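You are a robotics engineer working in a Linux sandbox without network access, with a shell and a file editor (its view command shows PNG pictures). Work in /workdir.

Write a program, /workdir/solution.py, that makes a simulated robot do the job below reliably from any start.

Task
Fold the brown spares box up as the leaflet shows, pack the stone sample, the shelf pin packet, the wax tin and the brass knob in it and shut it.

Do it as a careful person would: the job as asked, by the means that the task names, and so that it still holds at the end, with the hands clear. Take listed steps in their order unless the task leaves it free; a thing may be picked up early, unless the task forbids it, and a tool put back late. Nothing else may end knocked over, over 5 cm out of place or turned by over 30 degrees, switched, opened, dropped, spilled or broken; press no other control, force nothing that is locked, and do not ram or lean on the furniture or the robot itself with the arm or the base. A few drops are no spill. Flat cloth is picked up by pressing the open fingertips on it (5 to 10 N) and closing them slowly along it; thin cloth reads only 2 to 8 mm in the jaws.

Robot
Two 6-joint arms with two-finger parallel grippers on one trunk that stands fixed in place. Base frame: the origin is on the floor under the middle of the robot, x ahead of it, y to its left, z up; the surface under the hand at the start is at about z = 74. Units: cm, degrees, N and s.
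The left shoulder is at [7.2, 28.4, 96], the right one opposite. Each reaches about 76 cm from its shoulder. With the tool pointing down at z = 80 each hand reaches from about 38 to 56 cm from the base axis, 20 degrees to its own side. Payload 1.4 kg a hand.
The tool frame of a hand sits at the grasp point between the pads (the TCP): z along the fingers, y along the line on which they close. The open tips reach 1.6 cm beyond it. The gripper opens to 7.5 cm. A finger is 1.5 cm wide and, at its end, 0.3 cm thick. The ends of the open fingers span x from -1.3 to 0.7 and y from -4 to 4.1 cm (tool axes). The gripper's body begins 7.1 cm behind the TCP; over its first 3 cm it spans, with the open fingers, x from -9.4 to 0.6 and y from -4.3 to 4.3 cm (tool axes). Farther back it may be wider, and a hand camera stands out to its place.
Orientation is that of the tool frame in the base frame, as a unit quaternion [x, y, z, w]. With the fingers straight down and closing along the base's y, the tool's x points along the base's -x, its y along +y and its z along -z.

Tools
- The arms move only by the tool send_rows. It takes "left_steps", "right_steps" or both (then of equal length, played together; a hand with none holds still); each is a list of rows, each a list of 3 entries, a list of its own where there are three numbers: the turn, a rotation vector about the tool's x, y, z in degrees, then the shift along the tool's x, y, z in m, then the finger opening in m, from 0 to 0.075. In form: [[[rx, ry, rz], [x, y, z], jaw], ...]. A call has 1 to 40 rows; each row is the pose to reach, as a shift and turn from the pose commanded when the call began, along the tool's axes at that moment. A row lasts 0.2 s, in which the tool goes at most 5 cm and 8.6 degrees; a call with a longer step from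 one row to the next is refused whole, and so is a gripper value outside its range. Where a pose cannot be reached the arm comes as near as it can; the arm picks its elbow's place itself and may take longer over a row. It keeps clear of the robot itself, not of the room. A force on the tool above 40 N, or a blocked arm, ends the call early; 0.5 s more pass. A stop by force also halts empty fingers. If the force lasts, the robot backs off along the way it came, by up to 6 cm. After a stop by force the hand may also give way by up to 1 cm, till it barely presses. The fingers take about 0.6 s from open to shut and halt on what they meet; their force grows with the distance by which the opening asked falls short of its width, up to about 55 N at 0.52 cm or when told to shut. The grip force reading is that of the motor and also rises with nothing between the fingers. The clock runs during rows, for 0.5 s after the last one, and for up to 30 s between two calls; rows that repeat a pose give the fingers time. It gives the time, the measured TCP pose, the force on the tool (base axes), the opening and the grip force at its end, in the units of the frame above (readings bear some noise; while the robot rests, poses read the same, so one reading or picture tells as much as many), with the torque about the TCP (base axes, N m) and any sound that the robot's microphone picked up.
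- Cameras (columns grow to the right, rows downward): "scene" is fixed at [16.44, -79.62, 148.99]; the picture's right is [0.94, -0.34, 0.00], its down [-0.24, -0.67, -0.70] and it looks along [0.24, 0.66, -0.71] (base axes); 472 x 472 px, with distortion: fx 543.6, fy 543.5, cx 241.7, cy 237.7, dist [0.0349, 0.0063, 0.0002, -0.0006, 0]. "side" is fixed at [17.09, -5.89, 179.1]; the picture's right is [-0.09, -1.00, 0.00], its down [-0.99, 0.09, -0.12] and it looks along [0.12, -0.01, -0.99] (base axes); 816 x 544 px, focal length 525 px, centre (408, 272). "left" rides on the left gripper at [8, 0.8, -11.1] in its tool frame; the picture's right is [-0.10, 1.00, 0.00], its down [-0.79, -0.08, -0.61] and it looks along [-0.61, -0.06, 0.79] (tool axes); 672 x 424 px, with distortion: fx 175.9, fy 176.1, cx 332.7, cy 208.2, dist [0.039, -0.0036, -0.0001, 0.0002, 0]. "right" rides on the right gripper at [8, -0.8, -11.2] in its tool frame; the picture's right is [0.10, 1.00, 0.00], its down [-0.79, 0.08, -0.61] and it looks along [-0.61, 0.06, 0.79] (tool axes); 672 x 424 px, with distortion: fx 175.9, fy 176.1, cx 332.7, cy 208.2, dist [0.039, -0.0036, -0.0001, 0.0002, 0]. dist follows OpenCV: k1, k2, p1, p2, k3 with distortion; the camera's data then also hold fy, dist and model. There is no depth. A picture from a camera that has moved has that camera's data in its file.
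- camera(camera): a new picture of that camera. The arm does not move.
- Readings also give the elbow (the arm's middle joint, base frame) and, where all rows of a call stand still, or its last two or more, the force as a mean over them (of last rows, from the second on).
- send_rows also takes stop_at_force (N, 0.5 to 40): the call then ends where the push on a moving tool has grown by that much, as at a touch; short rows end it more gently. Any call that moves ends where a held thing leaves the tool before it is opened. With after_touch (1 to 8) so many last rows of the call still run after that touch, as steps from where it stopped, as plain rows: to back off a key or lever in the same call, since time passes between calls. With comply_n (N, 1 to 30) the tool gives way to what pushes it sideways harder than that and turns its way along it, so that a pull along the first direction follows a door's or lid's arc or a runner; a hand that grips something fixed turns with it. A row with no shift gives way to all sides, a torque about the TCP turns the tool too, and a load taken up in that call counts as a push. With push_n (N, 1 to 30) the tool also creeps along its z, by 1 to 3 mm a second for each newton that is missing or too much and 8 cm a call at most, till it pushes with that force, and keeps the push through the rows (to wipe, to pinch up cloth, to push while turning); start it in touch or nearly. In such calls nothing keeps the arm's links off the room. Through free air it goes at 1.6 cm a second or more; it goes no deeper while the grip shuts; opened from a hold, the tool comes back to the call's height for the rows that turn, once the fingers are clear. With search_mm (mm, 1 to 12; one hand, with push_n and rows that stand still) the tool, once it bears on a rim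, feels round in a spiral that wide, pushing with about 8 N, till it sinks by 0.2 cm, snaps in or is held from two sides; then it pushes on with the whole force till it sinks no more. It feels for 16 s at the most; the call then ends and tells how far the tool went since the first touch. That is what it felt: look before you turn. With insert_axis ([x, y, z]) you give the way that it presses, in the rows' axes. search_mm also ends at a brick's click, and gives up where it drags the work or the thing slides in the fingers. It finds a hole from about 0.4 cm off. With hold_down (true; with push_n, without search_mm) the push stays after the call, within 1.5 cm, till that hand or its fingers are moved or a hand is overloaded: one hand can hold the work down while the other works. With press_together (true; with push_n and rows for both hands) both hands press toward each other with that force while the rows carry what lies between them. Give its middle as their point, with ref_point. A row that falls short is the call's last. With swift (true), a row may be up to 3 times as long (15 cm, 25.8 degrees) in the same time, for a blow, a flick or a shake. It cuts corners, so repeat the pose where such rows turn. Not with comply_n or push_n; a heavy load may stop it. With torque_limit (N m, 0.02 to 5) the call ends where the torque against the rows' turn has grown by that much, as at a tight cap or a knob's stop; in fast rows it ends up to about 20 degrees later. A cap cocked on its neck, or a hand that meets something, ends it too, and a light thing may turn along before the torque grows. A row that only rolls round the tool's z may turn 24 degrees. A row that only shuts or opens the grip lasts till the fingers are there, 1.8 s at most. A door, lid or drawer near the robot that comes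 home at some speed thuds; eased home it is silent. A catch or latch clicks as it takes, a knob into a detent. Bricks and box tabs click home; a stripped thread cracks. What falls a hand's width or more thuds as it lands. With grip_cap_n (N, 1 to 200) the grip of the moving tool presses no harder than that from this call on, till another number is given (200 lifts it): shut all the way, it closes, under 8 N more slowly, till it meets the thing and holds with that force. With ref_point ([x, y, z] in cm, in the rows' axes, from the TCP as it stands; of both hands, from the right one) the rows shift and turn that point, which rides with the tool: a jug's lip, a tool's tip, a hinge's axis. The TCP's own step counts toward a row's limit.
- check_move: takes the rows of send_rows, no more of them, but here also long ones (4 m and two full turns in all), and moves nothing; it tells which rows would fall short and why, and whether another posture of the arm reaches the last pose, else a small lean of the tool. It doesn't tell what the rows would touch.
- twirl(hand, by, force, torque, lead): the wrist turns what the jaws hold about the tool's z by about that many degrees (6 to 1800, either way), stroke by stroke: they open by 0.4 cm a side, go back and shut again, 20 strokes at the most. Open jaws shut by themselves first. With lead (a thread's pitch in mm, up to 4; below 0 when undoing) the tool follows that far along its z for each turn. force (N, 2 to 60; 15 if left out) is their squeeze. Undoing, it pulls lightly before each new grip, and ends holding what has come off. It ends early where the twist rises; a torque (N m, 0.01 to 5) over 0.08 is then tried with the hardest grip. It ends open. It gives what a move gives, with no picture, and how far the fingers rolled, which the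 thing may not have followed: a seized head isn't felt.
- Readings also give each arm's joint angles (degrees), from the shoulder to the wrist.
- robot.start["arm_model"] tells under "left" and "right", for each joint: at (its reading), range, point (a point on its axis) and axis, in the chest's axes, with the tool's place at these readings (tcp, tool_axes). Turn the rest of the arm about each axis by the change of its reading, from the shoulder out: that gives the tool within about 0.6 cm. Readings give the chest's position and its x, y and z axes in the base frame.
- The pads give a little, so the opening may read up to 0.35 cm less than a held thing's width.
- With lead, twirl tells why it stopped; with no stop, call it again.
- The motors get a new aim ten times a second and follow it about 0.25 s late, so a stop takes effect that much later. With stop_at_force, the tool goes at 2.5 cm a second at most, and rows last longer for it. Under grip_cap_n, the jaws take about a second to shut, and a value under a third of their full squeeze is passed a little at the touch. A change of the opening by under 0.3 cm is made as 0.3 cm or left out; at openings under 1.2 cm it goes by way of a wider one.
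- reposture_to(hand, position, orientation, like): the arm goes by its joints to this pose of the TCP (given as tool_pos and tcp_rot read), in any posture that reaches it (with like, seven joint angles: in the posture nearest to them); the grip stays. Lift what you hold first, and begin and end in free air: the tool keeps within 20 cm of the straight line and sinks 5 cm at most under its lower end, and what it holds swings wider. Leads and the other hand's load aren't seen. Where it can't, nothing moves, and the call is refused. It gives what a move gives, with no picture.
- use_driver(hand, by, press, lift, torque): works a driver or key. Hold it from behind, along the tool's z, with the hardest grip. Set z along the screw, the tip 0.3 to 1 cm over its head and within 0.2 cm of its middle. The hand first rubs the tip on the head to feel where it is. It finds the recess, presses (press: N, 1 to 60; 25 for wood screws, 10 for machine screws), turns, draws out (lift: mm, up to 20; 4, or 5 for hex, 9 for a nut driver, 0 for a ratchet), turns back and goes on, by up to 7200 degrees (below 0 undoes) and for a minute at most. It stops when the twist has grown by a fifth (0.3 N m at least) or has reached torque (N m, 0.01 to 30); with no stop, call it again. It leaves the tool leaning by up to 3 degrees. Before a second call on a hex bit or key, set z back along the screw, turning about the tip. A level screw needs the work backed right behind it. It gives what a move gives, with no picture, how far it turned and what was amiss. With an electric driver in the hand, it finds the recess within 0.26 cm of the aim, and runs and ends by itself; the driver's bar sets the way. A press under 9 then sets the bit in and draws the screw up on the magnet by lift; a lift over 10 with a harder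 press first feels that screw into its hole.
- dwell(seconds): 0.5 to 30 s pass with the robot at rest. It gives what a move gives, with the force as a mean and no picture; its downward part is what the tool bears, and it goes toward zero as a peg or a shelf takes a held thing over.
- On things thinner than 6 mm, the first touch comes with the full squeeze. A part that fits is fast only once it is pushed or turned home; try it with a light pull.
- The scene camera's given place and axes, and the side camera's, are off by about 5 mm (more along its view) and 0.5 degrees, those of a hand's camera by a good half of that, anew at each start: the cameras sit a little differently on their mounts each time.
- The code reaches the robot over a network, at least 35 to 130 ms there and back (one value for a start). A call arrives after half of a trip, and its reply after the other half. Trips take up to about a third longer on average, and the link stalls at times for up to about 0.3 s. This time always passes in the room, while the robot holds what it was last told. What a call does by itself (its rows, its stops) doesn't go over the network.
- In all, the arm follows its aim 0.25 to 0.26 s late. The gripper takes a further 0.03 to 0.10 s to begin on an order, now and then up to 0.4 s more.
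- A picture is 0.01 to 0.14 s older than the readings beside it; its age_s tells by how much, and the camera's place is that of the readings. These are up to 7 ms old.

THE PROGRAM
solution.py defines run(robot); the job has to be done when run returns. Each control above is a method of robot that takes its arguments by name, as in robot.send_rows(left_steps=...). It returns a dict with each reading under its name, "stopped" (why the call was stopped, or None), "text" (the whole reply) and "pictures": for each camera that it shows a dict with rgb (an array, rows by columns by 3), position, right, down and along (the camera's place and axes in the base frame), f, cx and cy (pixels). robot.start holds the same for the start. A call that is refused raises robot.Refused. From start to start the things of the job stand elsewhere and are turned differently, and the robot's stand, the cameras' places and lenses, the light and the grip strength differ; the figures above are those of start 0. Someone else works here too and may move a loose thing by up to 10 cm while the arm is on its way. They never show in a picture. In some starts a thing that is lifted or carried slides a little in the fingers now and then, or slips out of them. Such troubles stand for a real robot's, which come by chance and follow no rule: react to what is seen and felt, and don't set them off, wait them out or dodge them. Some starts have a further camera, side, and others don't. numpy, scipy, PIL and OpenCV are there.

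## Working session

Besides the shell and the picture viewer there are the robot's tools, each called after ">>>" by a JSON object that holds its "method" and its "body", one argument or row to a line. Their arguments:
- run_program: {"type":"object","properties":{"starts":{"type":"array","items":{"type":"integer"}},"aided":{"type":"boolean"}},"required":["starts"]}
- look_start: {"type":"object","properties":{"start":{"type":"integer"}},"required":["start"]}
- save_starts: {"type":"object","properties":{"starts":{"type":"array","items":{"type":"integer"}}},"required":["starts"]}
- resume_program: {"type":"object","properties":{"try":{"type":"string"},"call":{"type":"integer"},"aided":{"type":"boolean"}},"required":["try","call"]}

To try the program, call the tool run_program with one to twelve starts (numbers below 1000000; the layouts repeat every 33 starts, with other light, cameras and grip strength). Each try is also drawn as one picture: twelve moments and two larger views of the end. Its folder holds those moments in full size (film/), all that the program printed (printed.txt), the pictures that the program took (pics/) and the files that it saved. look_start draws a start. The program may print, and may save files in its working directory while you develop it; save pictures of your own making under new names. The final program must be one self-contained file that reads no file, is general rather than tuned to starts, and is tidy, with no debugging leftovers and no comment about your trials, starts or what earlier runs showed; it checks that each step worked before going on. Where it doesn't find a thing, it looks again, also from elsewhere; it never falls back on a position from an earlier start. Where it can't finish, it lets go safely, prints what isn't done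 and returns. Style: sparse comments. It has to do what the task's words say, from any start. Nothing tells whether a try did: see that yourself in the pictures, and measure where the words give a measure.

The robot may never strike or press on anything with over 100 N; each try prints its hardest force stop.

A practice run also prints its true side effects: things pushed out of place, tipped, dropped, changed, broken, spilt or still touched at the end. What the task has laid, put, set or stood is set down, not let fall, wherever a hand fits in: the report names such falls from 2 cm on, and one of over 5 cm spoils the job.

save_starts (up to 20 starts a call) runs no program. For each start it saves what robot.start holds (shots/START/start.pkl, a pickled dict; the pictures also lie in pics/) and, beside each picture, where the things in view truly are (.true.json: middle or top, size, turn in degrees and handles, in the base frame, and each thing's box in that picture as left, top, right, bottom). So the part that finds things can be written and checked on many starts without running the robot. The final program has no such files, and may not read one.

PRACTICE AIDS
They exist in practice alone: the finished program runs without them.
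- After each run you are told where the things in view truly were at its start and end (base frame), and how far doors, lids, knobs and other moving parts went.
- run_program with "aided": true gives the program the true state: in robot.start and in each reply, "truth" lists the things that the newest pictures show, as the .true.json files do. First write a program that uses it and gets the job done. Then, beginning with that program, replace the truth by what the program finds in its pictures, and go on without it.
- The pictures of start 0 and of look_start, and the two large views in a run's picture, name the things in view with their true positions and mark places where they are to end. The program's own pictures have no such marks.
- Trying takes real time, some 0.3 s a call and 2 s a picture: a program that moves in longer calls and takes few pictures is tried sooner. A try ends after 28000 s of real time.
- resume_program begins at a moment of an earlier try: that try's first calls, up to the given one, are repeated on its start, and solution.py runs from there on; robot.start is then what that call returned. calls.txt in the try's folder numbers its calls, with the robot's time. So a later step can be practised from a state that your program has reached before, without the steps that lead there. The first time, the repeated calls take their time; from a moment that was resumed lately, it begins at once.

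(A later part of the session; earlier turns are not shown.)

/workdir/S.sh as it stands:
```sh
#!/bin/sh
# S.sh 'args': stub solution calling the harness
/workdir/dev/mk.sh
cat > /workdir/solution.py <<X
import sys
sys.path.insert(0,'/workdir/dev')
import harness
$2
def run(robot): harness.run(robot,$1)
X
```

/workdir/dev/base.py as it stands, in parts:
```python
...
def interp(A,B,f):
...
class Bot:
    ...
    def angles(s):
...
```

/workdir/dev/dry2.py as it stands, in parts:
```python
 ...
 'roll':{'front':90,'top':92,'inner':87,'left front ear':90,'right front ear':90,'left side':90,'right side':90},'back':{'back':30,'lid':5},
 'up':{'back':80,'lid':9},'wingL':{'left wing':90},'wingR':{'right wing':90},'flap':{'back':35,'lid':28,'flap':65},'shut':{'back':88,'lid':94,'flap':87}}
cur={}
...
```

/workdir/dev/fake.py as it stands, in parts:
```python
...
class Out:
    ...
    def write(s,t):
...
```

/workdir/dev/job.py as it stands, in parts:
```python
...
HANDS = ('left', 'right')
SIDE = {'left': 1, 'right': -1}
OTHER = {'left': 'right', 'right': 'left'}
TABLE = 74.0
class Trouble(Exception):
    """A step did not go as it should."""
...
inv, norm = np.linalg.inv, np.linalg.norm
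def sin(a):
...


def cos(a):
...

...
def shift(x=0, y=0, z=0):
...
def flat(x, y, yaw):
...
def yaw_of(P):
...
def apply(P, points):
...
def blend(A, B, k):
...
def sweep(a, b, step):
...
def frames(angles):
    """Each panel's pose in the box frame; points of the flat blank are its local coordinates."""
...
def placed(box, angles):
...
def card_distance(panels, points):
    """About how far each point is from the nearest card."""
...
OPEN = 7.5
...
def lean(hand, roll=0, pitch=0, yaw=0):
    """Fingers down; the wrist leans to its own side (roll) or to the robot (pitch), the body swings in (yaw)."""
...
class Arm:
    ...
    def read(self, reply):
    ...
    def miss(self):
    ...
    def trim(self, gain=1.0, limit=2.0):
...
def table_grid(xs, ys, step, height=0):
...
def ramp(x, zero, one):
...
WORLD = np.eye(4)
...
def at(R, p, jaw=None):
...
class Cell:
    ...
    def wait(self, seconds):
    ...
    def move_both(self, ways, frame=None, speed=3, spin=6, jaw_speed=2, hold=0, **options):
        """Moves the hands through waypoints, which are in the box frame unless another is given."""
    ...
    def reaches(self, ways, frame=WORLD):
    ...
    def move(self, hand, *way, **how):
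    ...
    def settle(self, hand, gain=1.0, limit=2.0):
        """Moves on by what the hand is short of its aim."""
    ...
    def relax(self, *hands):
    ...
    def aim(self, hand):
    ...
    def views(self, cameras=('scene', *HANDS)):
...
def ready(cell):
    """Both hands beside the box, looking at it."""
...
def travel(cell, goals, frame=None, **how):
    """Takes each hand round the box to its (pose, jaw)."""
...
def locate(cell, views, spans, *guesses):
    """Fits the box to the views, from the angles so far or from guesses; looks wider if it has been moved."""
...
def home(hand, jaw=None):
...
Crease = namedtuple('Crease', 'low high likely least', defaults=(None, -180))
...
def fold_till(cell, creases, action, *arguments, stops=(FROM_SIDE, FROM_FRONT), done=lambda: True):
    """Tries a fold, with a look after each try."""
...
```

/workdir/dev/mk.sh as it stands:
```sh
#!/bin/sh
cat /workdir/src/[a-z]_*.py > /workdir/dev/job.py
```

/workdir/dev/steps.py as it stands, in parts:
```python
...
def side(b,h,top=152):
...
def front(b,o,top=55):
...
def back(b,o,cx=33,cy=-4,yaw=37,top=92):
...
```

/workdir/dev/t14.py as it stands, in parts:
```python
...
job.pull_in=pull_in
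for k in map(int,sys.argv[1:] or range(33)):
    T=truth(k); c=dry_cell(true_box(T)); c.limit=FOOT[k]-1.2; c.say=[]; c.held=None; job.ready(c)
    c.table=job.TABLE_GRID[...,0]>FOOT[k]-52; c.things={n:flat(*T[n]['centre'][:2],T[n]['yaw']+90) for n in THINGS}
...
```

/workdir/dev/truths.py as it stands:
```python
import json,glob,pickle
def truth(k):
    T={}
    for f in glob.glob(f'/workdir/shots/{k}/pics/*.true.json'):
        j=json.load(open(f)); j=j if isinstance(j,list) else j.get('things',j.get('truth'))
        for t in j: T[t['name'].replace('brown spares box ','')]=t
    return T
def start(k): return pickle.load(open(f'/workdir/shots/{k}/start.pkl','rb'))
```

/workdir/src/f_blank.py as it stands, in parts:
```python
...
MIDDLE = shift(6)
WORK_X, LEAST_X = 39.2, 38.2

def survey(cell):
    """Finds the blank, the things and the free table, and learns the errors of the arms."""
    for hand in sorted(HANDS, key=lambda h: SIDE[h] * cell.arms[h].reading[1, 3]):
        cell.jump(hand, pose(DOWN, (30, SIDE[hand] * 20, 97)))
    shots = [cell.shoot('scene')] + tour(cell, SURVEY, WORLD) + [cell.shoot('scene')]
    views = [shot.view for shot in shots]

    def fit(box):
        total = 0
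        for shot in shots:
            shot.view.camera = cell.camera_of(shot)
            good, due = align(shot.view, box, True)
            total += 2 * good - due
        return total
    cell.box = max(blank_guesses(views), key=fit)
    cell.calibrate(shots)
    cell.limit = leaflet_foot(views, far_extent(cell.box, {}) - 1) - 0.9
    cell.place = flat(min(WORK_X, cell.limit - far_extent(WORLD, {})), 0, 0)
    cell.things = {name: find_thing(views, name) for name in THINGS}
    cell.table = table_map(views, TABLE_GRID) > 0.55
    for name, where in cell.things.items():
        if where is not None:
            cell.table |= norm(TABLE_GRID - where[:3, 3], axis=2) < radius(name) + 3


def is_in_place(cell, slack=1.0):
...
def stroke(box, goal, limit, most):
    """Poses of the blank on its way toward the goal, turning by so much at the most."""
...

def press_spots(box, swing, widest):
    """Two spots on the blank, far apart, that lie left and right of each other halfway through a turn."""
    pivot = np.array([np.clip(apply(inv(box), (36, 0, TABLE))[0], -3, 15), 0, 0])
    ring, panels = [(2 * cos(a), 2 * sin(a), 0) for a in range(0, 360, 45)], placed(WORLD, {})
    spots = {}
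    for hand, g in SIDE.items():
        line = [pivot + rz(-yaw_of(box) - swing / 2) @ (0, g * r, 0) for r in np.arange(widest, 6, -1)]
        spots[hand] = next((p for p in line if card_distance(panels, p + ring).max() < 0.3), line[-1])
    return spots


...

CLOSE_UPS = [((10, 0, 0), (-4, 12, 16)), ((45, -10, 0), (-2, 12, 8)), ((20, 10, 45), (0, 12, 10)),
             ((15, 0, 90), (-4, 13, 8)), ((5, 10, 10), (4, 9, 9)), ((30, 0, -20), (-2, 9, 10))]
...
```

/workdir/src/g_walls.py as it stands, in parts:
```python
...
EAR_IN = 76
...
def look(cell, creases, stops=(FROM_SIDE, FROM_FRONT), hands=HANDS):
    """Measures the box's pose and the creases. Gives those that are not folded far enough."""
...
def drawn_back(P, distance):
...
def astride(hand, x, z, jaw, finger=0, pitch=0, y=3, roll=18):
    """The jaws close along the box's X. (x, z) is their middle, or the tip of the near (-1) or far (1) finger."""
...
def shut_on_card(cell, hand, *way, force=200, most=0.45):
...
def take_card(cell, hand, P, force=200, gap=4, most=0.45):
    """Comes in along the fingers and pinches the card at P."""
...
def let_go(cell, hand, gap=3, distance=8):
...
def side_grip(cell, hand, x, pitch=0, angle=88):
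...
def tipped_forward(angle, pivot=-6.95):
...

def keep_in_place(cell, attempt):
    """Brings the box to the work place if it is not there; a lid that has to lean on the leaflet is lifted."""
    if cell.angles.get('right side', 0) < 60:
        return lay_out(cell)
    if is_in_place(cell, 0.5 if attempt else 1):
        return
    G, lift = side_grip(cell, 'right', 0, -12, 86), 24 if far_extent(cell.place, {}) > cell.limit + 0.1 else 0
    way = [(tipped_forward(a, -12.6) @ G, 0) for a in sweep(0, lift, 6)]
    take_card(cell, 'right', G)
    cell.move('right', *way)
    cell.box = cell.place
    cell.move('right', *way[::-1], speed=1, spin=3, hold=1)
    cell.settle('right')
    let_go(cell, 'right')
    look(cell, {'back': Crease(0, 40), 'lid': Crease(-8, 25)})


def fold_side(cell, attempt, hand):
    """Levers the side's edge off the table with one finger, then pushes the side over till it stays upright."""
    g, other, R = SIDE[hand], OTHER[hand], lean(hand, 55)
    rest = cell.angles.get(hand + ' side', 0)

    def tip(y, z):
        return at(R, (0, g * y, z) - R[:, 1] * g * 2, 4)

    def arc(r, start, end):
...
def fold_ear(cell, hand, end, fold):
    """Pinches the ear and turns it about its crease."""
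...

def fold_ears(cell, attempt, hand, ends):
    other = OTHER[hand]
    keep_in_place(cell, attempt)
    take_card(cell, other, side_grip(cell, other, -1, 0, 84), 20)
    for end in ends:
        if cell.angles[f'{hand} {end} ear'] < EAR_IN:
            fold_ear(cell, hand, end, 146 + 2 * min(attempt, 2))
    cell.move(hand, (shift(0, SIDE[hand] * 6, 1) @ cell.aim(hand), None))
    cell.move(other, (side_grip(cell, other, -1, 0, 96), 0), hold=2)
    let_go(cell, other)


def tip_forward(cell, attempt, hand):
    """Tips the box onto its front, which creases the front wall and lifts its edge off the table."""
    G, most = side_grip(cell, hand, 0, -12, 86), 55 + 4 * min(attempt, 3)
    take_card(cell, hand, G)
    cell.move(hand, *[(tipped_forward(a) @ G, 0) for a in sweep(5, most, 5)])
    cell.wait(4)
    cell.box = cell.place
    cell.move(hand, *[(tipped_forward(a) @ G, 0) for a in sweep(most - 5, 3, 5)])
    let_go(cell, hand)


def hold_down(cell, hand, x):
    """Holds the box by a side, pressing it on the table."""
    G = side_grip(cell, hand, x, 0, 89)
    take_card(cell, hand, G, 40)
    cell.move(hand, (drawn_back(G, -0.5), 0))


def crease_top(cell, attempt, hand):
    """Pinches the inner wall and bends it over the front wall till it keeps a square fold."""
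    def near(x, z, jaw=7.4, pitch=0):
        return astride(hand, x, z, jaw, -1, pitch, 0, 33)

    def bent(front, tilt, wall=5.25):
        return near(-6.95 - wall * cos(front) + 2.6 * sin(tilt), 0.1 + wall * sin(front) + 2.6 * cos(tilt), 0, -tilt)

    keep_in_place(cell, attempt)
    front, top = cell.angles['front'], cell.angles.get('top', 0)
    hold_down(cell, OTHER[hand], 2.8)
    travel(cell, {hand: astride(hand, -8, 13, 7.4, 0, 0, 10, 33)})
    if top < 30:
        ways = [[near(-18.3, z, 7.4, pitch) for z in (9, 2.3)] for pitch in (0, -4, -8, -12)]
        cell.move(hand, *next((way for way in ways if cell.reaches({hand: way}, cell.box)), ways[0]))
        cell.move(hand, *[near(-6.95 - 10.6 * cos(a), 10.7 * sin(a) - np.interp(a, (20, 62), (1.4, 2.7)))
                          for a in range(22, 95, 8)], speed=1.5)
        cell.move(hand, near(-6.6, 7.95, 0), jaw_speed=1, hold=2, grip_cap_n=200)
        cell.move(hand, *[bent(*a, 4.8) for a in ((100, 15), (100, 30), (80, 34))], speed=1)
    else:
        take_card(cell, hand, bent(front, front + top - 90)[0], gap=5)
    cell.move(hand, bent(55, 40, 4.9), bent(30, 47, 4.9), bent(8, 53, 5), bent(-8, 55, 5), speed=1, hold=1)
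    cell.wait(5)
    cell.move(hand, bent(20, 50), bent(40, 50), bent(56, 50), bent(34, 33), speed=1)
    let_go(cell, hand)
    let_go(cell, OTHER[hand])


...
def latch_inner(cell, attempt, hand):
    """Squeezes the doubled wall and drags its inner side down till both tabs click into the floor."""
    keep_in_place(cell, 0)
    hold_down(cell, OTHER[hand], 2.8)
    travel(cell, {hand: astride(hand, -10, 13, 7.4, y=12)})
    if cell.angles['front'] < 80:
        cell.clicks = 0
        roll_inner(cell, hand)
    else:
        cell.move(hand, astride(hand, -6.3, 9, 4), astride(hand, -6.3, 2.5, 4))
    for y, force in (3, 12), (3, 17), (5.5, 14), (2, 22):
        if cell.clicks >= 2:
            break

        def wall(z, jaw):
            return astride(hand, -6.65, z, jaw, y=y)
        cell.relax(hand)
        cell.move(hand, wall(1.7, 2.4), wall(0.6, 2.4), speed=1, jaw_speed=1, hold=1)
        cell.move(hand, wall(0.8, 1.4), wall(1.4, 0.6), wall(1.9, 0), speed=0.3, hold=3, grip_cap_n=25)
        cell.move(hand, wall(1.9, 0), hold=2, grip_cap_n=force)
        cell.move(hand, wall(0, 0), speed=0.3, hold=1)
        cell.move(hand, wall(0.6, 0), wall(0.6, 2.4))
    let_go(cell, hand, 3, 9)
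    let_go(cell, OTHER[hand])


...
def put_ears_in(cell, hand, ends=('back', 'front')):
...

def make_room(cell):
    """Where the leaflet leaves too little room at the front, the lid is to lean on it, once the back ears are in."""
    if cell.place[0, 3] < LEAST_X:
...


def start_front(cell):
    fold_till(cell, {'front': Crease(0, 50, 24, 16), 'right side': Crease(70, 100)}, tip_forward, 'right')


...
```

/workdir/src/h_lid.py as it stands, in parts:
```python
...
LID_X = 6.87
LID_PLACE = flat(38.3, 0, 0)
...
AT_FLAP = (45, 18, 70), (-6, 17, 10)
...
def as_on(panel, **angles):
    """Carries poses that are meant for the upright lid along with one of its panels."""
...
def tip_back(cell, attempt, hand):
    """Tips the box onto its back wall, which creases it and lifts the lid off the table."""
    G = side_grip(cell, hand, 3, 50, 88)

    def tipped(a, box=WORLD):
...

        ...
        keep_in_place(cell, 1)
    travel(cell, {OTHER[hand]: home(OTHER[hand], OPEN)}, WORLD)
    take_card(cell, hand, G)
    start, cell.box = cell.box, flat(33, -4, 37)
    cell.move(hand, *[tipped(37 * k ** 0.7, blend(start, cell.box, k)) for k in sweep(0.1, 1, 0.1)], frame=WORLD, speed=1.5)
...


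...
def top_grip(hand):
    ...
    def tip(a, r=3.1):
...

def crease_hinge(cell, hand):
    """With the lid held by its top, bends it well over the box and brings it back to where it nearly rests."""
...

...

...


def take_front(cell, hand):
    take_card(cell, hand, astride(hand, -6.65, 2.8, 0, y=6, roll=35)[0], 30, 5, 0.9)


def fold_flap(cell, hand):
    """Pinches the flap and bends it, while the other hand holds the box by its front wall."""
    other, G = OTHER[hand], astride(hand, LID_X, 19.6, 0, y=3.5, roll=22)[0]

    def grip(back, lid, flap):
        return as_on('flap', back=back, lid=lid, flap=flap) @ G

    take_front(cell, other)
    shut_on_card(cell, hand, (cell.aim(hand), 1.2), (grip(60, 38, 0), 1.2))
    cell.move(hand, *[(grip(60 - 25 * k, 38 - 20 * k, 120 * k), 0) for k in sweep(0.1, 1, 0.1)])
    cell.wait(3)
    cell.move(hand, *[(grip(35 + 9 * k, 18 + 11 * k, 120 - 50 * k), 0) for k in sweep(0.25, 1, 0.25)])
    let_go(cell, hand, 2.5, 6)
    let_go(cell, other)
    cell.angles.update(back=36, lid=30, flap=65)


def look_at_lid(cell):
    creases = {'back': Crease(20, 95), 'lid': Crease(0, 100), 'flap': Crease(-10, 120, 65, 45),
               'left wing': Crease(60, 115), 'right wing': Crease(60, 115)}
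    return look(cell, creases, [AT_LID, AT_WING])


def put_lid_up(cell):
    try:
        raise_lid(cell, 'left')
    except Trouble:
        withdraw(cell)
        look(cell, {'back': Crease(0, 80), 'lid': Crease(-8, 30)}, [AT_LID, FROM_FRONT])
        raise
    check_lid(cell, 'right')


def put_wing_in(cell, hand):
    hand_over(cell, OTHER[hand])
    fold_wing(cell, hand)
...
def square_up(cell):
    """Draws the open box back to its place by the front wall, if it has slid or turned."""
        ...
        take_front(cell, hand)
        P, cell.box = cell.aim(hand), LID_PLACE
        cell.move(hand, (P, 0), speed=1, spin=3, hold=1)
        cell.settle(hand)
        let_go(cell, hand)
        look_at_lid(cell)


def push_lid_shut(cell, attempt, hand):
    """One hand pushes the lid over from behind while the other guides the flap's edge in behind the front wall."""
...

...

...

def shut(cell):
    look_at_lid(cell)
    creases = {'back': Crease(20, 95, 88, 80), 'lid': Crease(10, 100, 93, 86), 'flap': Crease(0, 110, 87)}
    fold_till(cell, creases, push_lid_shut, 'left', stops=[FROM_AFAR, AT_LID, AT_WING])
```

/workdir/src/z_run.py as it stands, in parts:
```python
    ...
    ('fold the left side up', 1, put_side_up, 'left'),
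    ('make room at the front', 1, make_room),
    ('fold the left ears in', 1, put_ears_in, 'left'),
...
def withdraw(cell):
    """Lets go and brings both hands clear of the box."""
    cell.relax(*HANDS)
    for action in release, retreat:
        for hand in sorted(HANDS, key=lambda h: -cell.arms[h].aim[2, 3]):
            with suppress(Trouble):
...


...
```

```bash
cd /workdir; sed -n '/STATE clear/,$p' runs/058_start0/log.txt | cut -c1-190 | head -40; echo; sed -n '/STATE clear/,/STATE lay/p' runs/058_start19/log.txt | grep -v "drag:12[12][0-9] L.* -\?[0-9.]*,[0-9.-]*,[15]\.[0-9] e" | cut -c1-190 | head -30
```

```text
STATE clear call 43 t 60 | 30.5,-16.8,-163 
44 drag:1222 L -10.8,-10.3,1.3 e0.0,0.1,-0.2 w0.00 F[0 2 0] R 5.3,11.2,1.4 e-0.1,-0.0,-0.1 w0.00 F[0 0 2] | 30.5,-16.8,-163 
45 drag:1223 L -10.4,-10.3,0.7 e0.4,0.1,1.2 w0.00 F[-2 -7 22] R 5.5,11.2,-0.5 e0.1,0.0,0.0 w0.00 F[ 0 -1  3] | 30.5,-16.8,-163 
46 drag:1226 L -17.9,-32.0,0.5 e0.5,0.5,0.5 w0.00 F[-2  2  0] R -19.6,-5.5,-0.4 e0.3,0.0,-0.4 w0.00 F[6 2 8] | 41.7,3.3,-125 
47 drag:1229 L -18.4,-32.5,0.5 e-0.0,-0.0,0.5 w0.00 F[4 0 2] R -19.6,-5.5,-0.4 e0.3,0.0,-0.4 w0.00 F[6 2 6] | 41.8,3.3,-125 
48 drag:1232 L -18.5,-32.0,5.1 e-0.1,0.5,0.1 w0.00 F[ 0  1 -2] R -20.3,-5.7,4.0 e-0.3,-0.1,-1.0 w0.00 F[ 0  0 -1] | 41.8,3.3,-125 
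49 ready:892 L -9.6,-14.9,13.0 e-0.0,-0.3,-0.0 w7.50 F[-1  2  0] R 25.7,8.3,13.0 e0.1,-0.1,-0.0 w7.48 F[-3  1  1] | 41.8,3.3,-125 
52 SEEN lay_out:1243 41.5,3.2,-125.4 err 0.2,-0.2,-0.4 sup 192/193
53 drag:1222 L -10.8,-2.4,1.6 e0.2,-0.2,0.1 w0.00 F[ 0 -1  1] R 23.1,1.9,1.6 e0.4,-0.2,0.1 w0.00 F[-1  0  1] | 41.8,3.3,-125 
54 drag:1223 L -10.8,-2.2,0.5 e0.3,-0.0,1.0 w0.00 F[-4 -2 19] R 22.7,2.2,-0.3 e0.0,0.0,0.2 w0.00 F[ 0 -1  2] | 41.8,3.3,-125 
55 drag:1226 L -3.0,-15.8,0.3 e-0.1,0.8,0.3 w0.00 F[-4  3  6] R 12.3,13.6,-0.5 e-0.1,-0.2,-0.5 w0.00 F[ 4 -2  1] | 28.4,4.0,-115 
56 drag:1229 L -3.0,-15.9,0.3 e-0.2,0.7,0.3 w0.00 F[-2  4  6] R 12.4,13.7,-0.6 e0.0,-0.1,-0.6 w0.00 F[ 4 -3  1] | 28.4,4.0,-115 
57 drag:1232 L -3.0,-16.1,5.1 e-0.1,0.5,0.1 w0.00 F[ 0  0 -2] R 11.9,13.6,4.3 e-0.5,-0.2,-0.7 w0.00 F[ 0  0 -2] | 28.4,4.0,-115 
58 ready:892 L -15.2,4.0,13.2 e-0.2,-0.0,0.2 w7.50 F[ 2  2 -1] R 24.4,-11.2,13.0 e0.1,-0.4,-0.0 w7.50 F[-1  3 -1] | 28.4,4.0,-115 
61 SEEN lay_out:1243 28.1,4.3,-114.9 err -0.1,-0.4,0.1 sup 133/133
62 drag:1222 L -8.1,-3.2,1.6 e-0.1,-0.5,0.1 w0.00 F[2 0 1] R 9.6,2.4,1.2 e0.5,-0.2,-0.3 w0.00 F[1 0 0] | 28.4,4.0,-115 
62 drag:1223 L -8.1,-3.2,1.6 e-0.1,-0.5,0.1 w0.00 F[2 0 1] R 9.6,2.4,1.2 e0.5,-0.2,-0.3 w0.00 F[1 0 0] | 28.4,4.0,-115 
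TROUBLE lay it out: the right hand would meet the robot at [26.7 -5.1 73.5]
63 release:1871 L -8.1,-2.6,1.5 e0.1,0.6,-0.1 w2.50 F[ 0 -3  1] | 28.4,4.0,-115 
64 release:1871 R 9.0,2.7,1.2 e-0.1,0.1,0.1 w2.53 F[-2  0  0] | 28.4,4.0,-115 
65 retreat:1881 L -22.3,-5.1,17.6 e0.4,-0.0,-0.4 w2.50 F[ 1 -2 -1] | 28.4,4.0,-115 
67 retreat:1881 R 26.5,17.4,18.3 e0.2,-0.3,0.3 w2.53 F[ 1 -3 -1] | 28.4,4.0,-115 
69 drag:1222 L -7.8,-2.9,1.7 e0.2,-0.2,0.2 w0.00 F[ 0 -1  1] R 9.2,2.8,1.5 e0.1,0.1,0.0 w0.00 F[ 0 -1  2] | 28.4,4.0,-115 
69 drag:1223 L -7.8,-2.9,1.7 e0.2,-0.2,0.2 w0.00 F[ 0 -1  1] R 9.2,2.8,1.5 e0.1,0.1,0.0 w0.00 F[ 0 -1  2] | 28.4,4.0,-115 
TROUBLE lay it out: the right hand would meet the robot at [26.7 -5.1 73.5]
70 release:1871 L -7.8,-2.5,1.5 e0.0,0.3,-0.2 w2.50 F[ 0 -2  2] | 28.4,4.0,-115 
71 release:1871 R 8.8,3.0,1.4 e-0.3,0.1,-0.1 w2.52 F[0 0 2] | 28.4,4.0,-115 
72 retreat:1881 L -22.7,-5.1,17.4 e-0.1,0.0,-0.6 w2.50 F[ 1 -1 -1] | 28.4,4.0,-115 
74 retreat:1881 R 26.4,17.2,18.0 e0.1,-0.4,0.0 w2.52 F[ 1 -2 -2] | 28.4,4.0,-115 
solve:318 <- plan:770 <- plan:43 <- move_both:777 <- move_both:52 <- drag:1223 <- lay_out:1241 <- carry_out:1897 Unreachable('the right hand would meet the robot at [26.7 -5.1 73.5]')
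STATE fail call 75 t 127 | 28.4,4.0,-115 
END t 127 real 182 calls 78

STATE clear call 43 t 59 | 37.6,-1.3,-15 
45 drag:1223 L -3.7,13.3,0.4 e-0.6,0.4,0.9 w1.80 F[ 1  9 30] R 0.2,-13.2,0.2 e-0.2,-0.3,0.7 w1.78 F[ 5 -5 25] | 37.6,-1.4,-15 
46 drag:1226 L -3.7,14.1,0.4 e0.9,0.4,0.4 w0.00 F[ 3  6 16] R 4.3,-10.9,0.2 e-1.2,-0.6,0.2 w0.05 F[-5 -3  4] | 38.0,-1.5,-14 
47 drag:1229 L -3.8,13.8,0.5 e0.8,0.2,0.5 w0.00 F[ 4  7 15] R 5.1,-10.4,0.2 e-0.5,-0.1,0.2 w0.05 F[-5 -2  5] | 38.1,-1.6,-13 
48 drag:1232 L -4.5,13.7,5.0 e0.1,0.1,0.0 w0.00 F[ 1  0 -2] R 5.4,-10.1,4.9 e-0.2,0.2,-0.1 w0.05 F[ 1  0 -2] | 38.1,-1.6,-13 
49 ready:892 L -5.3,21.1,12.9 e-0.1,0.1,-0.1 w7.46 F[ 2 -2 -1] R -5.4,-21.1,12.9 e-0.2,-0.1,-0.1 w7.49 F[3 1 0] | 38.1,-1.6,-13 
52 SEEN lay_out:1243 37.6,-1.8,-12.9 err -0.5,-0.3,0.1 sup 196/197
54 drag:1223 L -3.6,12.7,0.4 e-0.2,-0.2,0.9 w0.00 F[ 2  6 25] R -0.8,-12.8,0.1 e-0.3,0.1,0.6 w0.00 F[ 0 -3 14] | 38.1,-1.6,-13 
55 drag:1226 L -3.7,13.1,0.5 e1.3,-0.8,0.5 w0.00 F[ 4 -1  6] R 1.8,-11.2,0.2 e-1.8,-0.6,0.2 w0.00 F[-5 -4  6] | 38.3,-1.5,-11 
56 drag:1229 L -4.6,13.5,0.5 e0.5,-0.5,0.5 w0.00 F[ 4 -3  6] R 3.5,-10.2,0.2 e-0.1,0.3,0.2 w0.00 F[-5 -1  5] | 38.9,-0.8,-6 
57 drag:1232 L -4.7,13.6,4.8 e0.3,-0.3,-0.2 w0.00 F[-1  1 -2] R 3.6,-10.2,4.7 e-0.0,0.3,-0.3 w0.00 F[ 1  0 -1] | 38.9,-0.8,-6 
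58 ready:892 L -5.4,21.1,12.8 e-0.2,0.1,-0.2 w7.49 F[ 2 -2 -1] R -5.6,-21.1,12.9 e-0.4,-0.1,-0.1 w7.46 F[4 2 0] | 38.9,-0.8,-6 
61 SEEN lay_out:1243 38.4,-1.0,-6.1 err -0.5,-0.3,-0.1 sup 193/194
63 drag:1223 L -3.6,12.9,0.4 e-0.4,-0.0,0.9 w0.07 F[ 1  5 23] R -2.1,-12.9,0.0 e-0.3,0.1,0.5 w0.00 F[ 1 -4 15] | 38.9,-0.8,-6 
64 drag:1226 L -3.5,13.1,0.5 e0.3,-0.6,0.5 w0.05 F[3 0 9] R -1.7,-12.6,0.2 e-2.0,-0.6,0.2 w0.00 F[-5 -3  6] | 38.9,-0.8,-6 
65 drag:1229 L -3.5,13.2,0.5 e0.3,-0.4,0.5 w0.05 F[ 3 -1  8] R -0.7,-12.1,0.2 e-1.0,-0.1,0.2 w0.00 F[-5 -3  7] | 39.0,-0.8,-6 
66 drag:1232 L -3.8,13.4,5.0 e0.0,-0.3,0.0 w0.07 F[ 0  0 -2] R 0.3,-11.6,4.6 e0.0,0.3,-0.4 w0.00 F[ 1 -1 -2] | 39.0,-0.8,-6 
67 ready:892 L -5.4,21.1,13.0 e-0.2,0.1,0.0 w7.49 F[ 3 -1  0] R -5.3,-21.1,12.9 e-0.1,-0.1,-0.1 w7.44 F[3 1 0] | 39.0,-0.8,-6 
70 SEEN lay_out:1243 38.5,-1.0,-5.7 err -0.5,-0.2,0.3 sup 191/193
72 drag:1223 L -3.7,12.9,0.4 e-0.5,-0.1,0.9 w0.02 F[-1  7 25] R -2.2,-13.0,-0.0 e-0.3,-0.0,0.5 w0.00 F[ 1 -5 18] | 39.0,-0.8,-6 
73 drag:1226 L -3.6,13.1,0.5 e0.3,-0.6,0.5 w0.00 F[3 0 8] R -1.9,-12.7,0.2 e-1.9,-0.7,0.2 w0.00 F[-5 -5  6] | 39.0,-0.8,-6 
74 drag:1229 L -3.6,13.2,0.5 e0.3,-0.4,0.5 w0.00 F[ 3 -1  7] R -0.7,-12.1,0.2 e-0.7,-0.1,0.2 w0.00 F[-5 -2  6] | 39.1,-0.7,-5 
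75 drag:1232 L -3.5,13.4,5.3 e0.4,-0.3,0.3 w0.02 F[ 0 -1 -2] R 0.1,-11.7,4.7 e0.1,0.4,-0.3 w0.00 F[ 0 -1 -1] | 39.1,-0.7,-5 
76 ready:892 L -5.4,21.1,12.9 e-0.2,0.1,-0.1 w7.49 F[ 3 -1 -1] R -5.4,-21.1,13.0 e-0.2,-0.1,0.0 w7.49 F[2 2 0] | 39.1,-0.7,-5 
79 SEEN lay_out:1243 38.6,-0.9,-5.2 err -0.5,-0.3,-0.2 sup 191/193
81 drag:1223 L -3.5,12.8,0.4 e-0.2,-0.2,0.9 w0.00 F[-1  6 25] R -2.4,-12.9,0.0 e-0.3,0.0,0.5 w0.00 F[ 0 -3 15] | 39.1,-0.7,-5 
82 drag:1226 L -3.4,12.9,0.5 e0.4,-0.7,0.5 w0.00 F[3 0 8] R -2.3,-12.8,0.2 e-1.9,-0.7,0.2 w0.02 F[-6 -4  8] | 39.1,-0.7,-5 
83 drag:1229 L -3.4,13.1,0.5 e0.5,-0.5,0.5 w0.00 F[ 4 -2  6] R -1.8,-12.5,0.2 e-1.5,-0.3,0.2 w0.02 F[-6 -4  9] | 39.1,-0.7,-5 
84 drag:1232 L -3.5,13.3,5.1 e0.4,-0.4,0.1 w0.00 F[ 0  0 -2] R -0.1,-11.6,4.7 e0.3,0.5,-0.3 w0.00 F[ 1  0 -2] | 39.1,-0.7,-5 
85 ready:892 L -5.4,21.0,12.9 e-0.2,0.0,-0.1 w7.49 F[ 3 -1  0] R -5.4,-21.2,12.9 e-0.2,-0.2,-0.1 w7.49 F[ 3  2 -1] | 39.1,-0.7,-5 
```

```bash
cd /workdir; python3 - <<'E'
import re
def sub(path, a, b):
    s=open(path).read(); assert s.count(a)==1,(path,a,s.count(a)); open(path,'w').write(s.replace(a,b))
def between(path, start, end, new):
    s=open(path).read(); i=s.index(start); j=s.index(end,i) if end else len(s); open(path,'w').write(s[:i]+new+s[j:])
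f='src/f_blank.py'
between(f,'def press_spots','CLOSE_UPS','''def press_spots(path, least):
    """Pairs of spots on the blank, the widest first, that the hands may follow side by side along the path."""
    spots, panels = table_grid((-15, 28), (-13, 14), 2, -TABLE).reshape(-1, 3), placed(WORLD, {})
    for a in range(0, 360, 45):
        spots = spots[card_distance(panels, spots + (1.9 * cos(a), 1.9 * sin(a), 0)) < 0.3]
    tracks = np.array([apply(P, spots)[:, :2] for P in path])
    left, right = (np.flatnonzero(((tracks[..., 0] > 28) & (norm(tracks - (4, g * 26), axis=2) < 47)).all(0))
                   for g in SIDE.values())
    between = tracks[:, left, None] - tracks[:, None, right]
    span = norm(between[0], axis=2) * (between[..., 1].min(0) > 13)
    pairs = sorted(np.argwhere(span > least), key=lambda ij: -span[tuple(ij)])
    return [{'left': spots[left[i]], 'right': spots[right[j]]} for i, j in pairs[:200:25]]


def bear_down(cell, ways):
    """Feels for the card with both fingertips, and presses on it lightly."""
    for _ in range(6):
        for arm in cell.arms.values():
            arm.offset[2] = -arm.miss()[2] - 0.45
        cell.move_both(ways, WORLD, speed=0.7, hold=1)
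        if all(-arm.miss()[2] - arm.offset[2] > 0.33 for arm in cell.arms.values()):
            return


def drag(cell, goal):
    """One stroke toward the goal with two fingertips pressed on the flat blank."""
    def ways(poses, *heights):
        return {hand: [at(lean(hand, 15), apply(P, spots[hand]) + (0, 0, z), 0) for P in poses for z in heights]
                for hand in HANDS}

    for most, least in (56, 26), (42, 26), (28, 24), (14, 20), (0, 13):
        path = stroke(cell.box, goal, cell.limit, most)
        for spots in press_spots(path, least):
            if cell.reaches(ways(path[:1], 7, 0)) and cell.reaches(ways(path, -1)):
                break
        else:
            continue
        break
    else:
        raise Trouble('the flat box is out of reach')
    cell.move_both(ways(path[:1], 7, 1.5), WORLD)
    cell.move_both(ways(path[:1], 0.1), WORLD, speed=0.7, hold=1)
    for part in path[:5], path[4:]:
        bear_down(cell, ways(part[:1], 0))
        cell.move_both(ways(part, 0), WORLD, speed=1.2, hold=1)
    for arm in cell.arms.values():
        arm.offset[:2] = arm.miss()[:2].clip(-1.8, 1.8)
    cell.move_both(ways(path[-1:], 0), WORLD, hold=1)
    for arm in cell.arms.values():
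        arm.offset[:2] = 0
    cell.move_both(ways(path[-1:], 0, 5), WORLD)
    cell.box = path[-1]


def lay_out(cell):
    """Slides and turns the blank to the place where both hands can work on it."""
    for strokes in range(14):
        if is_in_place(cell, 2 if strokes < 9 else 3):
            return
        drag(cell, cell.place)
        ready(cell)
        locate(cell, cell.views(), {})
    raise Trouble('the flat box does not slide into place')


''')
E
sed -i 's/c.limit=FOOT\[k\]-1.2;/c.limit=FOOT[k]-1.2; c.place=flat(min(39.2,c.limit-29.85),0,0);/' dev/t14.py
python3 - <<'E'
s=open('/workdir/dev/t14.py').read()
s=s.replace("for k in map","""dg=job.drag
def drag(c,g):
    y=yaw_of(c.box); dg(c,g); c.say.append(f'[{y:.0f}>{yaw_of(c.box):.0f} s{norm(c.arms["left"].aim[:2,3]-c.arms["right"].aim[:2,3]):.0f}]')
job.drag=drag
for k in map""")
open('/workdir/dev/t14.py','w').write(s)
E
dev/mk.sh; cd dev; time python3 t14.py
```

```text
0 43 182 packet(t0) sample(t0) [-163>-135 s28] [-135>-79 s44] [-79>-23 s39] [-23>0 s29] STEP ready:892 [5.85 5.88] STEP ready:892 [5.9  6.83] STEP ready:892 [5.88 6.94] STEP ready:892 [5.78 6.93] STEP ready:892 [5.91 6.93] STEP ready:892 [5.82 6.89] STEP ready:892 [5.93 6.82] STEP ready:892 [5.89 5.77]
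1 80 129 knob(t0) packet(t24) tin(t0) sample(t0) [-30>0 s32] STEP ready:892 [5.93 6.79] STEP ready:892 [5.92 6.88]
2 57 105 tin(t0) packet(t0) knob(t0) [23>0 s32] STEP ready:892 [5.91 5.95] STEP ready:892 [5.92 6.83]
3 40 87 tin(t0) knob(t0) [-14>0 s32] STEP ready:892 [5.92 6.83] STEP ready:892 [5.91 5.95]
4 39 88 sample(t0) knob(t0) [23>0 s32] STEP ready:892 [5.95 6.92] STEP ready:892 [5.9  5.68]
5 73 122 PULL sample(t0) knob(t0) tin(t34) [0>0 s32] STEP ready:892 [5.92 6.88] STEP ready:892 [5.9 5.7]
6 23 70 knob(t0) [23>0 s32] STEP ready:892 [5.9  6.85] STEP ready:892 [5.92 6.82]
7 65 112 packet(t0) tin(t24) sample(t0) [6>0 s31] STEP ready:892 [5.92 5.83] STEP ready:892 [5.92 6.84]
8 59 108 knob(t0) packet(t12) tin(t0) [-25>0 s32] STEP ready:892 [5.92 6.83] STEP ready:892 [5.91 5.95]
9 43 90 packet(t12) tin(t0) [6>0 s31] STEP ready:892 [5.95 6.92] STEP ready:892 [5.89 5.68]
10 56 103 tin(t0) knob(t0) packet(t0) [-11>0 s31] STEP ready:892 [5.91 6.84] STEP ready:892 [5.91 5.95]
11 62 109 knob(t0) packet(t34) sample(t0) [9>0 s31] STEP ready:892 [5.92 5.81] STEP ready:892 [5.92 6.84]
12 42 89 packet(t12) knob(t0) [13>0 s32] STEP ready:892 [5.92 6.89] STEP ready:892 [5.9 5.7]
13 40 149 knob(t0) tin(t0) [-147>-91 s40] [-91>-35 s38] [-35>0 s32] STEP ready:892 [5.91 6.93] STEP ready:892 [5.8  6.09] STEP ready:892 [5.9  6.93] STEP ready:892 [5.8  6.08] STEP ready:892 [5.93 6.84] STEP ready:892 [5.88 6.  ]
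14 62 111 packet(t0) knob(t0) tin(t24) [27>0 s32] STEP ready:892 [5.95 6.92] STEP ready:892 [5.9  5.68]
15 61 108 sample(t0) tin(t0) packet(t0) [-1>0 s31] STEP ready:892 [5.9  5.69] STEP ready:892 [5.96 6.92]
16 60 107 sample(t0) tin(t0) packet(t0) [-24>0 s32] STEP ready:892 [5.92 6.84] STEP ready:892 [5.87 5.99]
17 47 96 packet(t0) sample(t0) [-2>0 s30] STEP ready:892 [5.9  5.68] STEP ready:892 [5.95 6.92]
18 41 90 tin(t0) packet(t0) [23>0 s32] STEP ready:892 [5.95 6.92] STEP ready:892 [5.89 6.85]
19 39 85 knob(t0) packet(t0) [-15>0 s32] STEP ready:892 [5.91 6.83] STEP ready:892 [5.92 6.95]
20 41 61 tin(t0) knob(t0)
21 26 73 knob(t24) [-6>0 s31] STEP ready:892 [5.91 6.81] STEP ready:892 [5.94 6.94]
22 63 110 tin(t12) packet(t0) knob(t0) [-12>0 s32] STEP ready:892 [5.92 6.81] STEP ready:892 [5.88 6.  ]
23 59 78 sample(t0) knob(t0) tin(t0)
24 40 89 tin(t0) knob(t0) [17>0 s30] STEP ready:892 [5.94 6.93] STEP ready:892 [5.9  5.67]
25 59 106 knob(t0) packet(t0) sample(t34) [12>0 s32] STEP ready:892 [5.91 5.95] STEP ready:892 [5.92 6.83]
26 69 116 packet(t0) tin(t24) sample(t0) [11>0 s31] STEP ready:892 [5.92 5.81] STEP ready:892 [5.92 6.84]
27 83 132 packet(t43) sample(t12) tin(t0) knob(t0) [9>0 s31] STEP ready:892 [5.96 6.93] STEP ready:892 [5.9  5.71]
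28 40 87 knob(t0) packet(t0) [3>0 s30] STEP ready:892 [5.9  5.68] STEP ready:892 [5.95 6.93]
29 40 87 sample(t0) tin(t0) [-13>0 s32] STEP ready:892 [5.89 6.86] STEP ready:892 [5.89 6.92]
30 42 90 sample(t0) packet(t0) [24>0 s32] STEP ready:892 [5.9  6.98] STEP ready:892 [5.92 6.83]
31 42 90 packet(t0) sample(t0) [-24>0 s32] STEP ready:892 [5.9  5.81] STEP ready:892 [5.92 6.9 ]
32 27 76 tin(t24) [29>0 s32] STEP ready:892 [5.92 6.89] STEP ready:892 [5.9  5.73]
real	0m55.381s
user	0m54.725s
sys	0m0.657s
```

```bash
cd /workdir; cat > dev/ed.py <<'E'
def sub(path, a, b):
    path='/workdir/src/'+path; s=open(path).read(); assert s.count(a)==1,(path,a,s.count(a)); open(path,'w').write(s.replace(a,b))
def between(path, start, end, new):
    path='/workdir/src/'+path; s=open(path).read(); i=s.index(start); j=s.index(end,i) if end else len(s); open(path,'w').write(s[:i]+new+s[j:])
E
cd dev; python3 - <<'E'
from ed import *
f='f_blank.py'
sub(f,"arm.offset[2] = -arm.miss()[2] - 0.45","arm.offset[2] = max(-arm.miss()[2] - 0.45, -2)")
sub(f,"""    for arm in cell.arms.values():
        arm.offset[:2] = 0
    cell.move_both(ways(path[-1:], 0, 5), WORLD)
""","""    cell.relax(*HANDS)
    cell.move_both(ways(path[-1:], 1, 5), WORLD)
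""")
sub(f,"WORK_X, LEAST_X = 39.2, 38.2","WORK_PLACE, LEAST_X = flat(39.2, 0, 0), 38.2")
sub(f,"min(WORK_X, cell.limit","min(WORK_PLACE[0, 3], cell.limit")
f='g_walls.py'
between(f,'def keep_in_place','def fold_side','''def slide_to(cell, hand, place):
    """Moves the box, which this hand holds, along the table."""
    P, cell.box = cell.aim(hand), place
    cell.move(hand, (P, 0), speed=1, spin=3, hold=1)
    cell.settle(hand)


def keep_in_place(cell, attempt):
    """Brings the box to its place if it is not there."""
    if cell.angles.get('right side', 0) < 60:
        lay_out(cell)
    elif not is_in_place(cell, 0.5 if attempt else 1):
        take_card(cell, 'right', side_grip(cell, 'right', 0, -12, 86))
        slide_to(cell, 'right', cell.place)
        let_go(cell, 'right')
        look(cell, {})


def is_cramped(cell):
    """Whether the leaflet keeps the flat box too near the robot for work at its front."""
    return cell.place[0, 3] < LEAST_X


def hold_out(cell, hand, G, force):
    """Holds the box by a side. A cramped box is carried out, so that its lid leans on the leaflet."""
    take_card(cell, hand, G, 40 if is_cramped(cell) else force)
    if is_cramped(cell):
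        pivot = -6.95 if min(cell.angles[h + ' front ear'] for h in HANDS) > 60 else -12.6
        way = [(tipped_forward(a, pivot) @ G, 0) for a in sweep(0, 24, 6)]
        cell.move(hand, *way)
        cell.box = WORK_PLACE
        cell.move(hand, *way[::-1], speed=1, spin=3, hold=1)
        cell.settle(hand)


def put_back(cell, hand):
    if is_cramped(cell):
        slide_to(cell, hand, cell.place)
    let_go(cell, hand)


''')
between(f,'def fold_ears','def crease_top','''def fold_ears(cell, attempt, hand, ends):
    other = OTHER[hand]
    keep_in_place(cell, attempt)
    ends = [end for end in ends if cell.angles[f'{hand} {end} ear'] < EAR_IN]
    (hold_out if 'front' in ends else take_card)(cell, other, side_grip(cell, other, -1, 0, 84), 20)
    for end in ends:
        fold_ear(cell, hand, end, 146 + 2 * min(attempt, 2))
    cell.move(hand, (shift(0, SIDE[hand] * 6, 1) @ cell.aim(hand), None))
    cell.move(other, (side_grip(cell, other, -1, 0, 96), 0), hold=2)
    put_back(cell, other)


def tip_forward(cell, attempt, hand):
    """Tips the box onto its front, which creases the front wall and lifts its edge off the table."""
    G, most = side_grip(cell, hand, 0, -12, 86), 55 + 4 * min(attempt, 3)

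    def tipped(a, box):
        return blend(box, WORK_PLACE, ramp(a, 10, 35)) @ tipped_forward(a) @ G, 0

    take_card(cell, hand, G)
    cell.move(hand, *[tipped(a, cell.box) for a in sweep(5, most, 5)], frame=WORLD)
    cell.wait(4)
    cell.box = cell.place
    cell.move(hand, *[tipped(a, cell.box) for a in sweep(most - 5, 3, 5)], frame=WORLD)
    let_go(cell, hand)


def hold_down(cell, hand):
    """Holds the box by a side, pressing it on the table."""
    G = side_grip(cell, hand, 2.8, 0, 89)
    hold_out(cell, hand, G, 40)
    cell.move(hand, (drawn_back(G, -0.5), 0))


''')
sub(f,"""    hold_down(cell, OTHER[hand], 2.8)
    travel(cell, {hand: astride(hand, -8,""","""    hold_down(cell, OTHER[hand])
    travel(cell, {hand: astride(hand, -8,""")
sub(f,"""    let_go(cell, hand)
    let_go(cell, OTHER[hand])


def roll_inner""","""    let_go(cell, hand)
    put_back(cell, OTHER[hand])


def roll_inner""")
sub(f,"hold_down(cell, OTHER[hand], 2.8)","hold_down(cell, OTHER[hand])")
sub(f,"""    let_go(cell, hand, 3, 9)
    let_go(cell, OTHER[hand])""","""    let_go(cell, hand, 3, 9)
    put_back(cell, OTHER[hand])""")
between(f,'def make_room','def start_front','''def put_back_ears_in(cell):
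    """A cramped box needs both back ears in before its lid can be lifted."""
    for hand in HANDS if is_cramped(cell) else ():
        put_ears_in(cell, hand, ['back'])


''')
sub('z_run.py',"('make room at the front', 1, make_room)","('fold the back ears in', 1, put_back_ears_in)")
f='h_lid.py'
sub(f,"""    travel(cell, {OTHER[hand]: home(OTHER[hand], OPEN)}, WORLD)
    take_card(cell, hand, G)
""","""    if is_cramped(cell):
        hold_out(cell, other, side_grip(cell, other, -1), 40)
        take_card(cell, hand, G)
        let_go(cell, other)
        travel(cell, {other: home(other, OPEN)}, WORLD)
    else:
        travel(cell, {other: home(other, OPEN)}, WORLD)
        take_card(cell, hand, G)
""")
sub(f,"    G = side_grip(cell, hand, 3, 50, 88)\n","    other, G = OTHER[hand], side_grip(cell, hand, 3, 50, 88)\n")
between(f,'def crease_hinge','def look_at_lid','''def take_front(cell, hand):
    take_card(cell, hand, astride(hand, -6.65, 2.8, 0, y=6, roll=35)[0], 30, 5, 0.9)


def crease_hinge(cell, hand):
    """With the lid held by its top and the box by its front, bends the lid over the box and brings it back."""
    G = top_grip(hand)

    def grip(back, lid):
        return as_on('lid', back=back, lid=lid) @ G, 0

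    cell.box = LID_PLACE
    cell.move(hand, grip(80, 9), speed=1.5, hold=1)
    cell.settle(hand)
    take_front(cell, OTHER[hand])
    cell.relax(hand)
    cell.move(hand, *[grip(93, a) for a in sweep(8, 48, 6.5)])
    cell.wait(3)
    cell.move(hand, grip(91, 38), *[grip(a, 31) for a in sweep(85, 60, 6.5)], hold=1)
    cell.angles.update(back=60, lid=31)


def fold_flap(cell, hand):
    """Slides the fingers up the lid onto the flap and bends it, while the other hand still holds the box."""
    G = astride(hand, LID_X, 19.6, 0, y=3.5, roll=22)[0]

    def grip(back, lid, flap):
        return as_on('flap', back=back, lid=lid, flap=flap) @ G

    shut_on_card(cell, hand, (cell.aim(hand), 1.2), (grip(60, 31, 0), 1.2))
    cell.move(hand, *[(grip(60 - 25 * k, 31 - 13 * k, 120 * k), 0) for k in sweep(0.1, 1, 0.1)])
    cell.wait(3)
    cell.move(hand, *[(grip(35 + 7 * k, 18 + 7 * k, 120 - 50 * k), 0) for k in sweep(0.25, 1, 0.25)])
    let_go(cell, hand, 2.5, 6)
    let_go(cell, OTHER[hand])
    cell.angles.update(back=34, lid=26, flap=65)


''')
sub(f,"""        P, cell.box = cell.aim(hand), LID_PLACE
        cell.move(hand, (P, 0), speed=1, spin=3, hold=1)
        cell.settle(hand)
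""","""        slide_to(cell, hand, LID_PLACE)
""")
E
./mk.sh; for a in "32.75 32.75" "34.25 34.25" "39.2 39.2"; do set -- $a; echo PX $1; PX=$1 python3 dry2.py sideR flap $2; done
```

```text
PX 32.75
sideR 39 TABLE fold_side:1411 -1.4
sideL 37 TABLE fold_side:1411 -1.4
room 78
earsL 50
earsR 50
tip 24
crease 51 NEAR crease_top:1500 2.4 NEAR crease_top:1502 2.1
roll 80 NEAR roll_inner:1515 2.2
back 46
up 16
wingL 27
wingR 27
flap 37
PX 34.25
sideR 39 TABLE fold_side:1411 -1.4
sideL 37 TABLE fold_side:1411 -1.4
room 78
earsL 49
earsR 49
tip 24
crease 50 NEAR crease_top:1500 2.4 NEAR crease_top:1502 2.1
roll 79 NEAR roll_inner:1515 2.2
back 45
up 16
wingL 27
wingR 27
flap 37
PX 39.2
sideR 39 TABLE fold_side:1411 -1.4
sideL 37 TABLE fold_side:1411 -1.4
room 0
earsL 58
earsR 58
tip 24
crease 41 NEAR crease_top:1500 2.4 NEAR crease_top:1502 2.1
roll 70 NEAR roll_inner:1515 2.2
back 33
up 16
wingL 27
wingR 27
flap 37
```

```bash
cd /workdir/dev; python3 - <<'E'
from ed import *
f='h_lid.py'
between(f,'def push_lid_shut','def shut(cell)','''def on_lid(hand, back, lid, spot, gap=0.45):
    """The shut fingertips on the outside of the lid."""
    p = apply(frames({'back': back, 'lid': lid})['lid'], (spot, SIDE[hand] * 4.5, -gap))
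    return at(lean(hand, 45, -8, 90), p, 0)


def push_lid(cell, hand, *way):
    cell.move(hand, *way, speed=0.8, hold=1)
    if norm(cell.arms[hand].miss()) > 1.5:
        raise Trouble('the lid jams')


def tuck_flap(cell, hand, depth):
    """Guides the flap's edge in behind the front wall while the other hand pushes the half-shut lid down."""
    pusher = OTHER[hand]

    def tuck(x, z, pitch=30, y=-2):
        return astride(hand, x, z, 0, 0, pitch, y, 50)

    cell.angles.update(back=90, lid=60)
    look(cell, {'lid': Crease(30, 80)}, [AT_FLAP], [hand])
    spot = np.clip(apply(inv(frames(cell.angles)['lid']), cell.tip(pusher))[0], 17.5, 24)
    push_lid(cell, pusher, on_lid(pusher, 90, 60, spot))
    cell.settle(pusher)
    x, _, z = apply(frames({**cell.angles, 'lid': 60})['flap'], (29.85, 0, 0))
    cell.move(hand, tuck(x - 1.5, 11, 20, 13), tuck(x - 1.5, z - 1.6, 20, 8), tuck(x - 1.3, z - 1.6, 25))
    for stop in (x, z - 1.6), ((x + depth) / 2, z / 2 + 2.3), (depth, 6.6):
        cell.arms[hand].trim(0.7, 1.2)
        cell.move(hand, tuck(*stop), speed=0.6)
    cell.settle(hand, 0.7, 1.2)
    cell.move_both({pusher: [on_lid(pusher, 90, a, spot) for a in (72, 77)],
                    hand: [tuck(depth, 6.6), tuck(depth - 0.2, 6.5)]}, speed=0.4, hold=1)
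    cell.settle(pusher, 0.7, 1)
    cell.relax(hand)
    cell.move(hand, tuck(-7.8, 7.2), tuck(-8, 12, 15, 14))
    push_lid(cell, pusher, on_lid(pusher, 90, 84, spot))
    return spot


def bring_lid_down(cell, hand):
    """Pushes the lid over till it is half shut, has the flap tucked in, and presses the lid home."""
    rest = min(cell.angles['lid'], 42)
    low = np.interp(rest, (33, 42), (18.6, 16.5))
    push_lid(cell, hand, on_lid(hand, 65, rest + 8, low), on_lid(hand, 78, rest + 13, low + 0.8),
             on_lid(hand, 90, rest + 17, low + 1.6), on_lid(hand, 90, 59, 20))
    for depth in -5.5, -5.2, -4.9:
        try:
            spot = tuck_flap(cell, OTHER[hand], depth)
            push_lid(cell, hand, on_lid(hand, 90, 95, spot))
            cell.wait(5)
            cell.relax(hand)
            return cell.move(hand, on_lid(hand, 90, 90, spot, 10))
        except Trouble as trouble:
            print(trouble)
            cell.relax(hand)
            cell.move(hand, on_lid(hand, 90, 59, 20), speed=0.8, hold=1)
    raise Trouble('the flap does not go in')


def shut_lid(cell, attempt, hand):
    """One hand comes in behind the lid and shuts it; if it can't, it lets the lid back gently."""
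    def behind(y):
        x, _, z = apply(frames(cell.angles)['lid'], (25.35, 0, 0))
        return at(lean(hand, 45, 12, 90), (x + 2.4, SIDE[hand] * y, z - 1.6), 0)

    square_up(cell)
    travel(cell, {hand: behind(16), OTHER[hand]: astride(OTHER[hand], -8, 12, 0, 0, 15, 18, 50)})
    cell.move(hand, behind(5.5), speed=2)
    try:
        bring_lid_down(cell, hand)
    except Trouble:
        cell.move(hand, *[on_lid(hand, back, 42, 20) for back in (85, 65, 45, 30)], speed=1)
        raise
    cell.wait(3)


''')
sub(f,"fold_till(cell, creases, push_lid_shut,","fold_till(cell, creases, shut_lid,")
E
./mk.sh; sed -i "s/'flap':{'back':35,'lid':28,'flap':65}/'flap':{'back':int(os.environ.get('BK',32)),'lid':int(os.environ.get('LD',24)),'flap':65}/" dry2.py; for a in "32 24" "30 20" "28 18" "45 50"; do set -- $a; echo $a; BK=$1 LD=$2 python3 dry2.py shut shut 38.3;  BK=$1 LD=$2 python3 dry2.py shut shut 39.7 -2.5; done
```

```text
32 24
shut 50
shut 50
30 20
shut 50
shut 50
28 18
shut 50
shut 50
45 50
shut 50
shut 50
```

```bash
cd /workdir; ./S.sh ""; sed -i 's/robot,)/robot)/' solution.py; cat solution.py
nproc
```

```text
import sys
sys.path.insert(0,'/workdir/dev')
import harness

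def run(robot): harness.run(robot)
2
```

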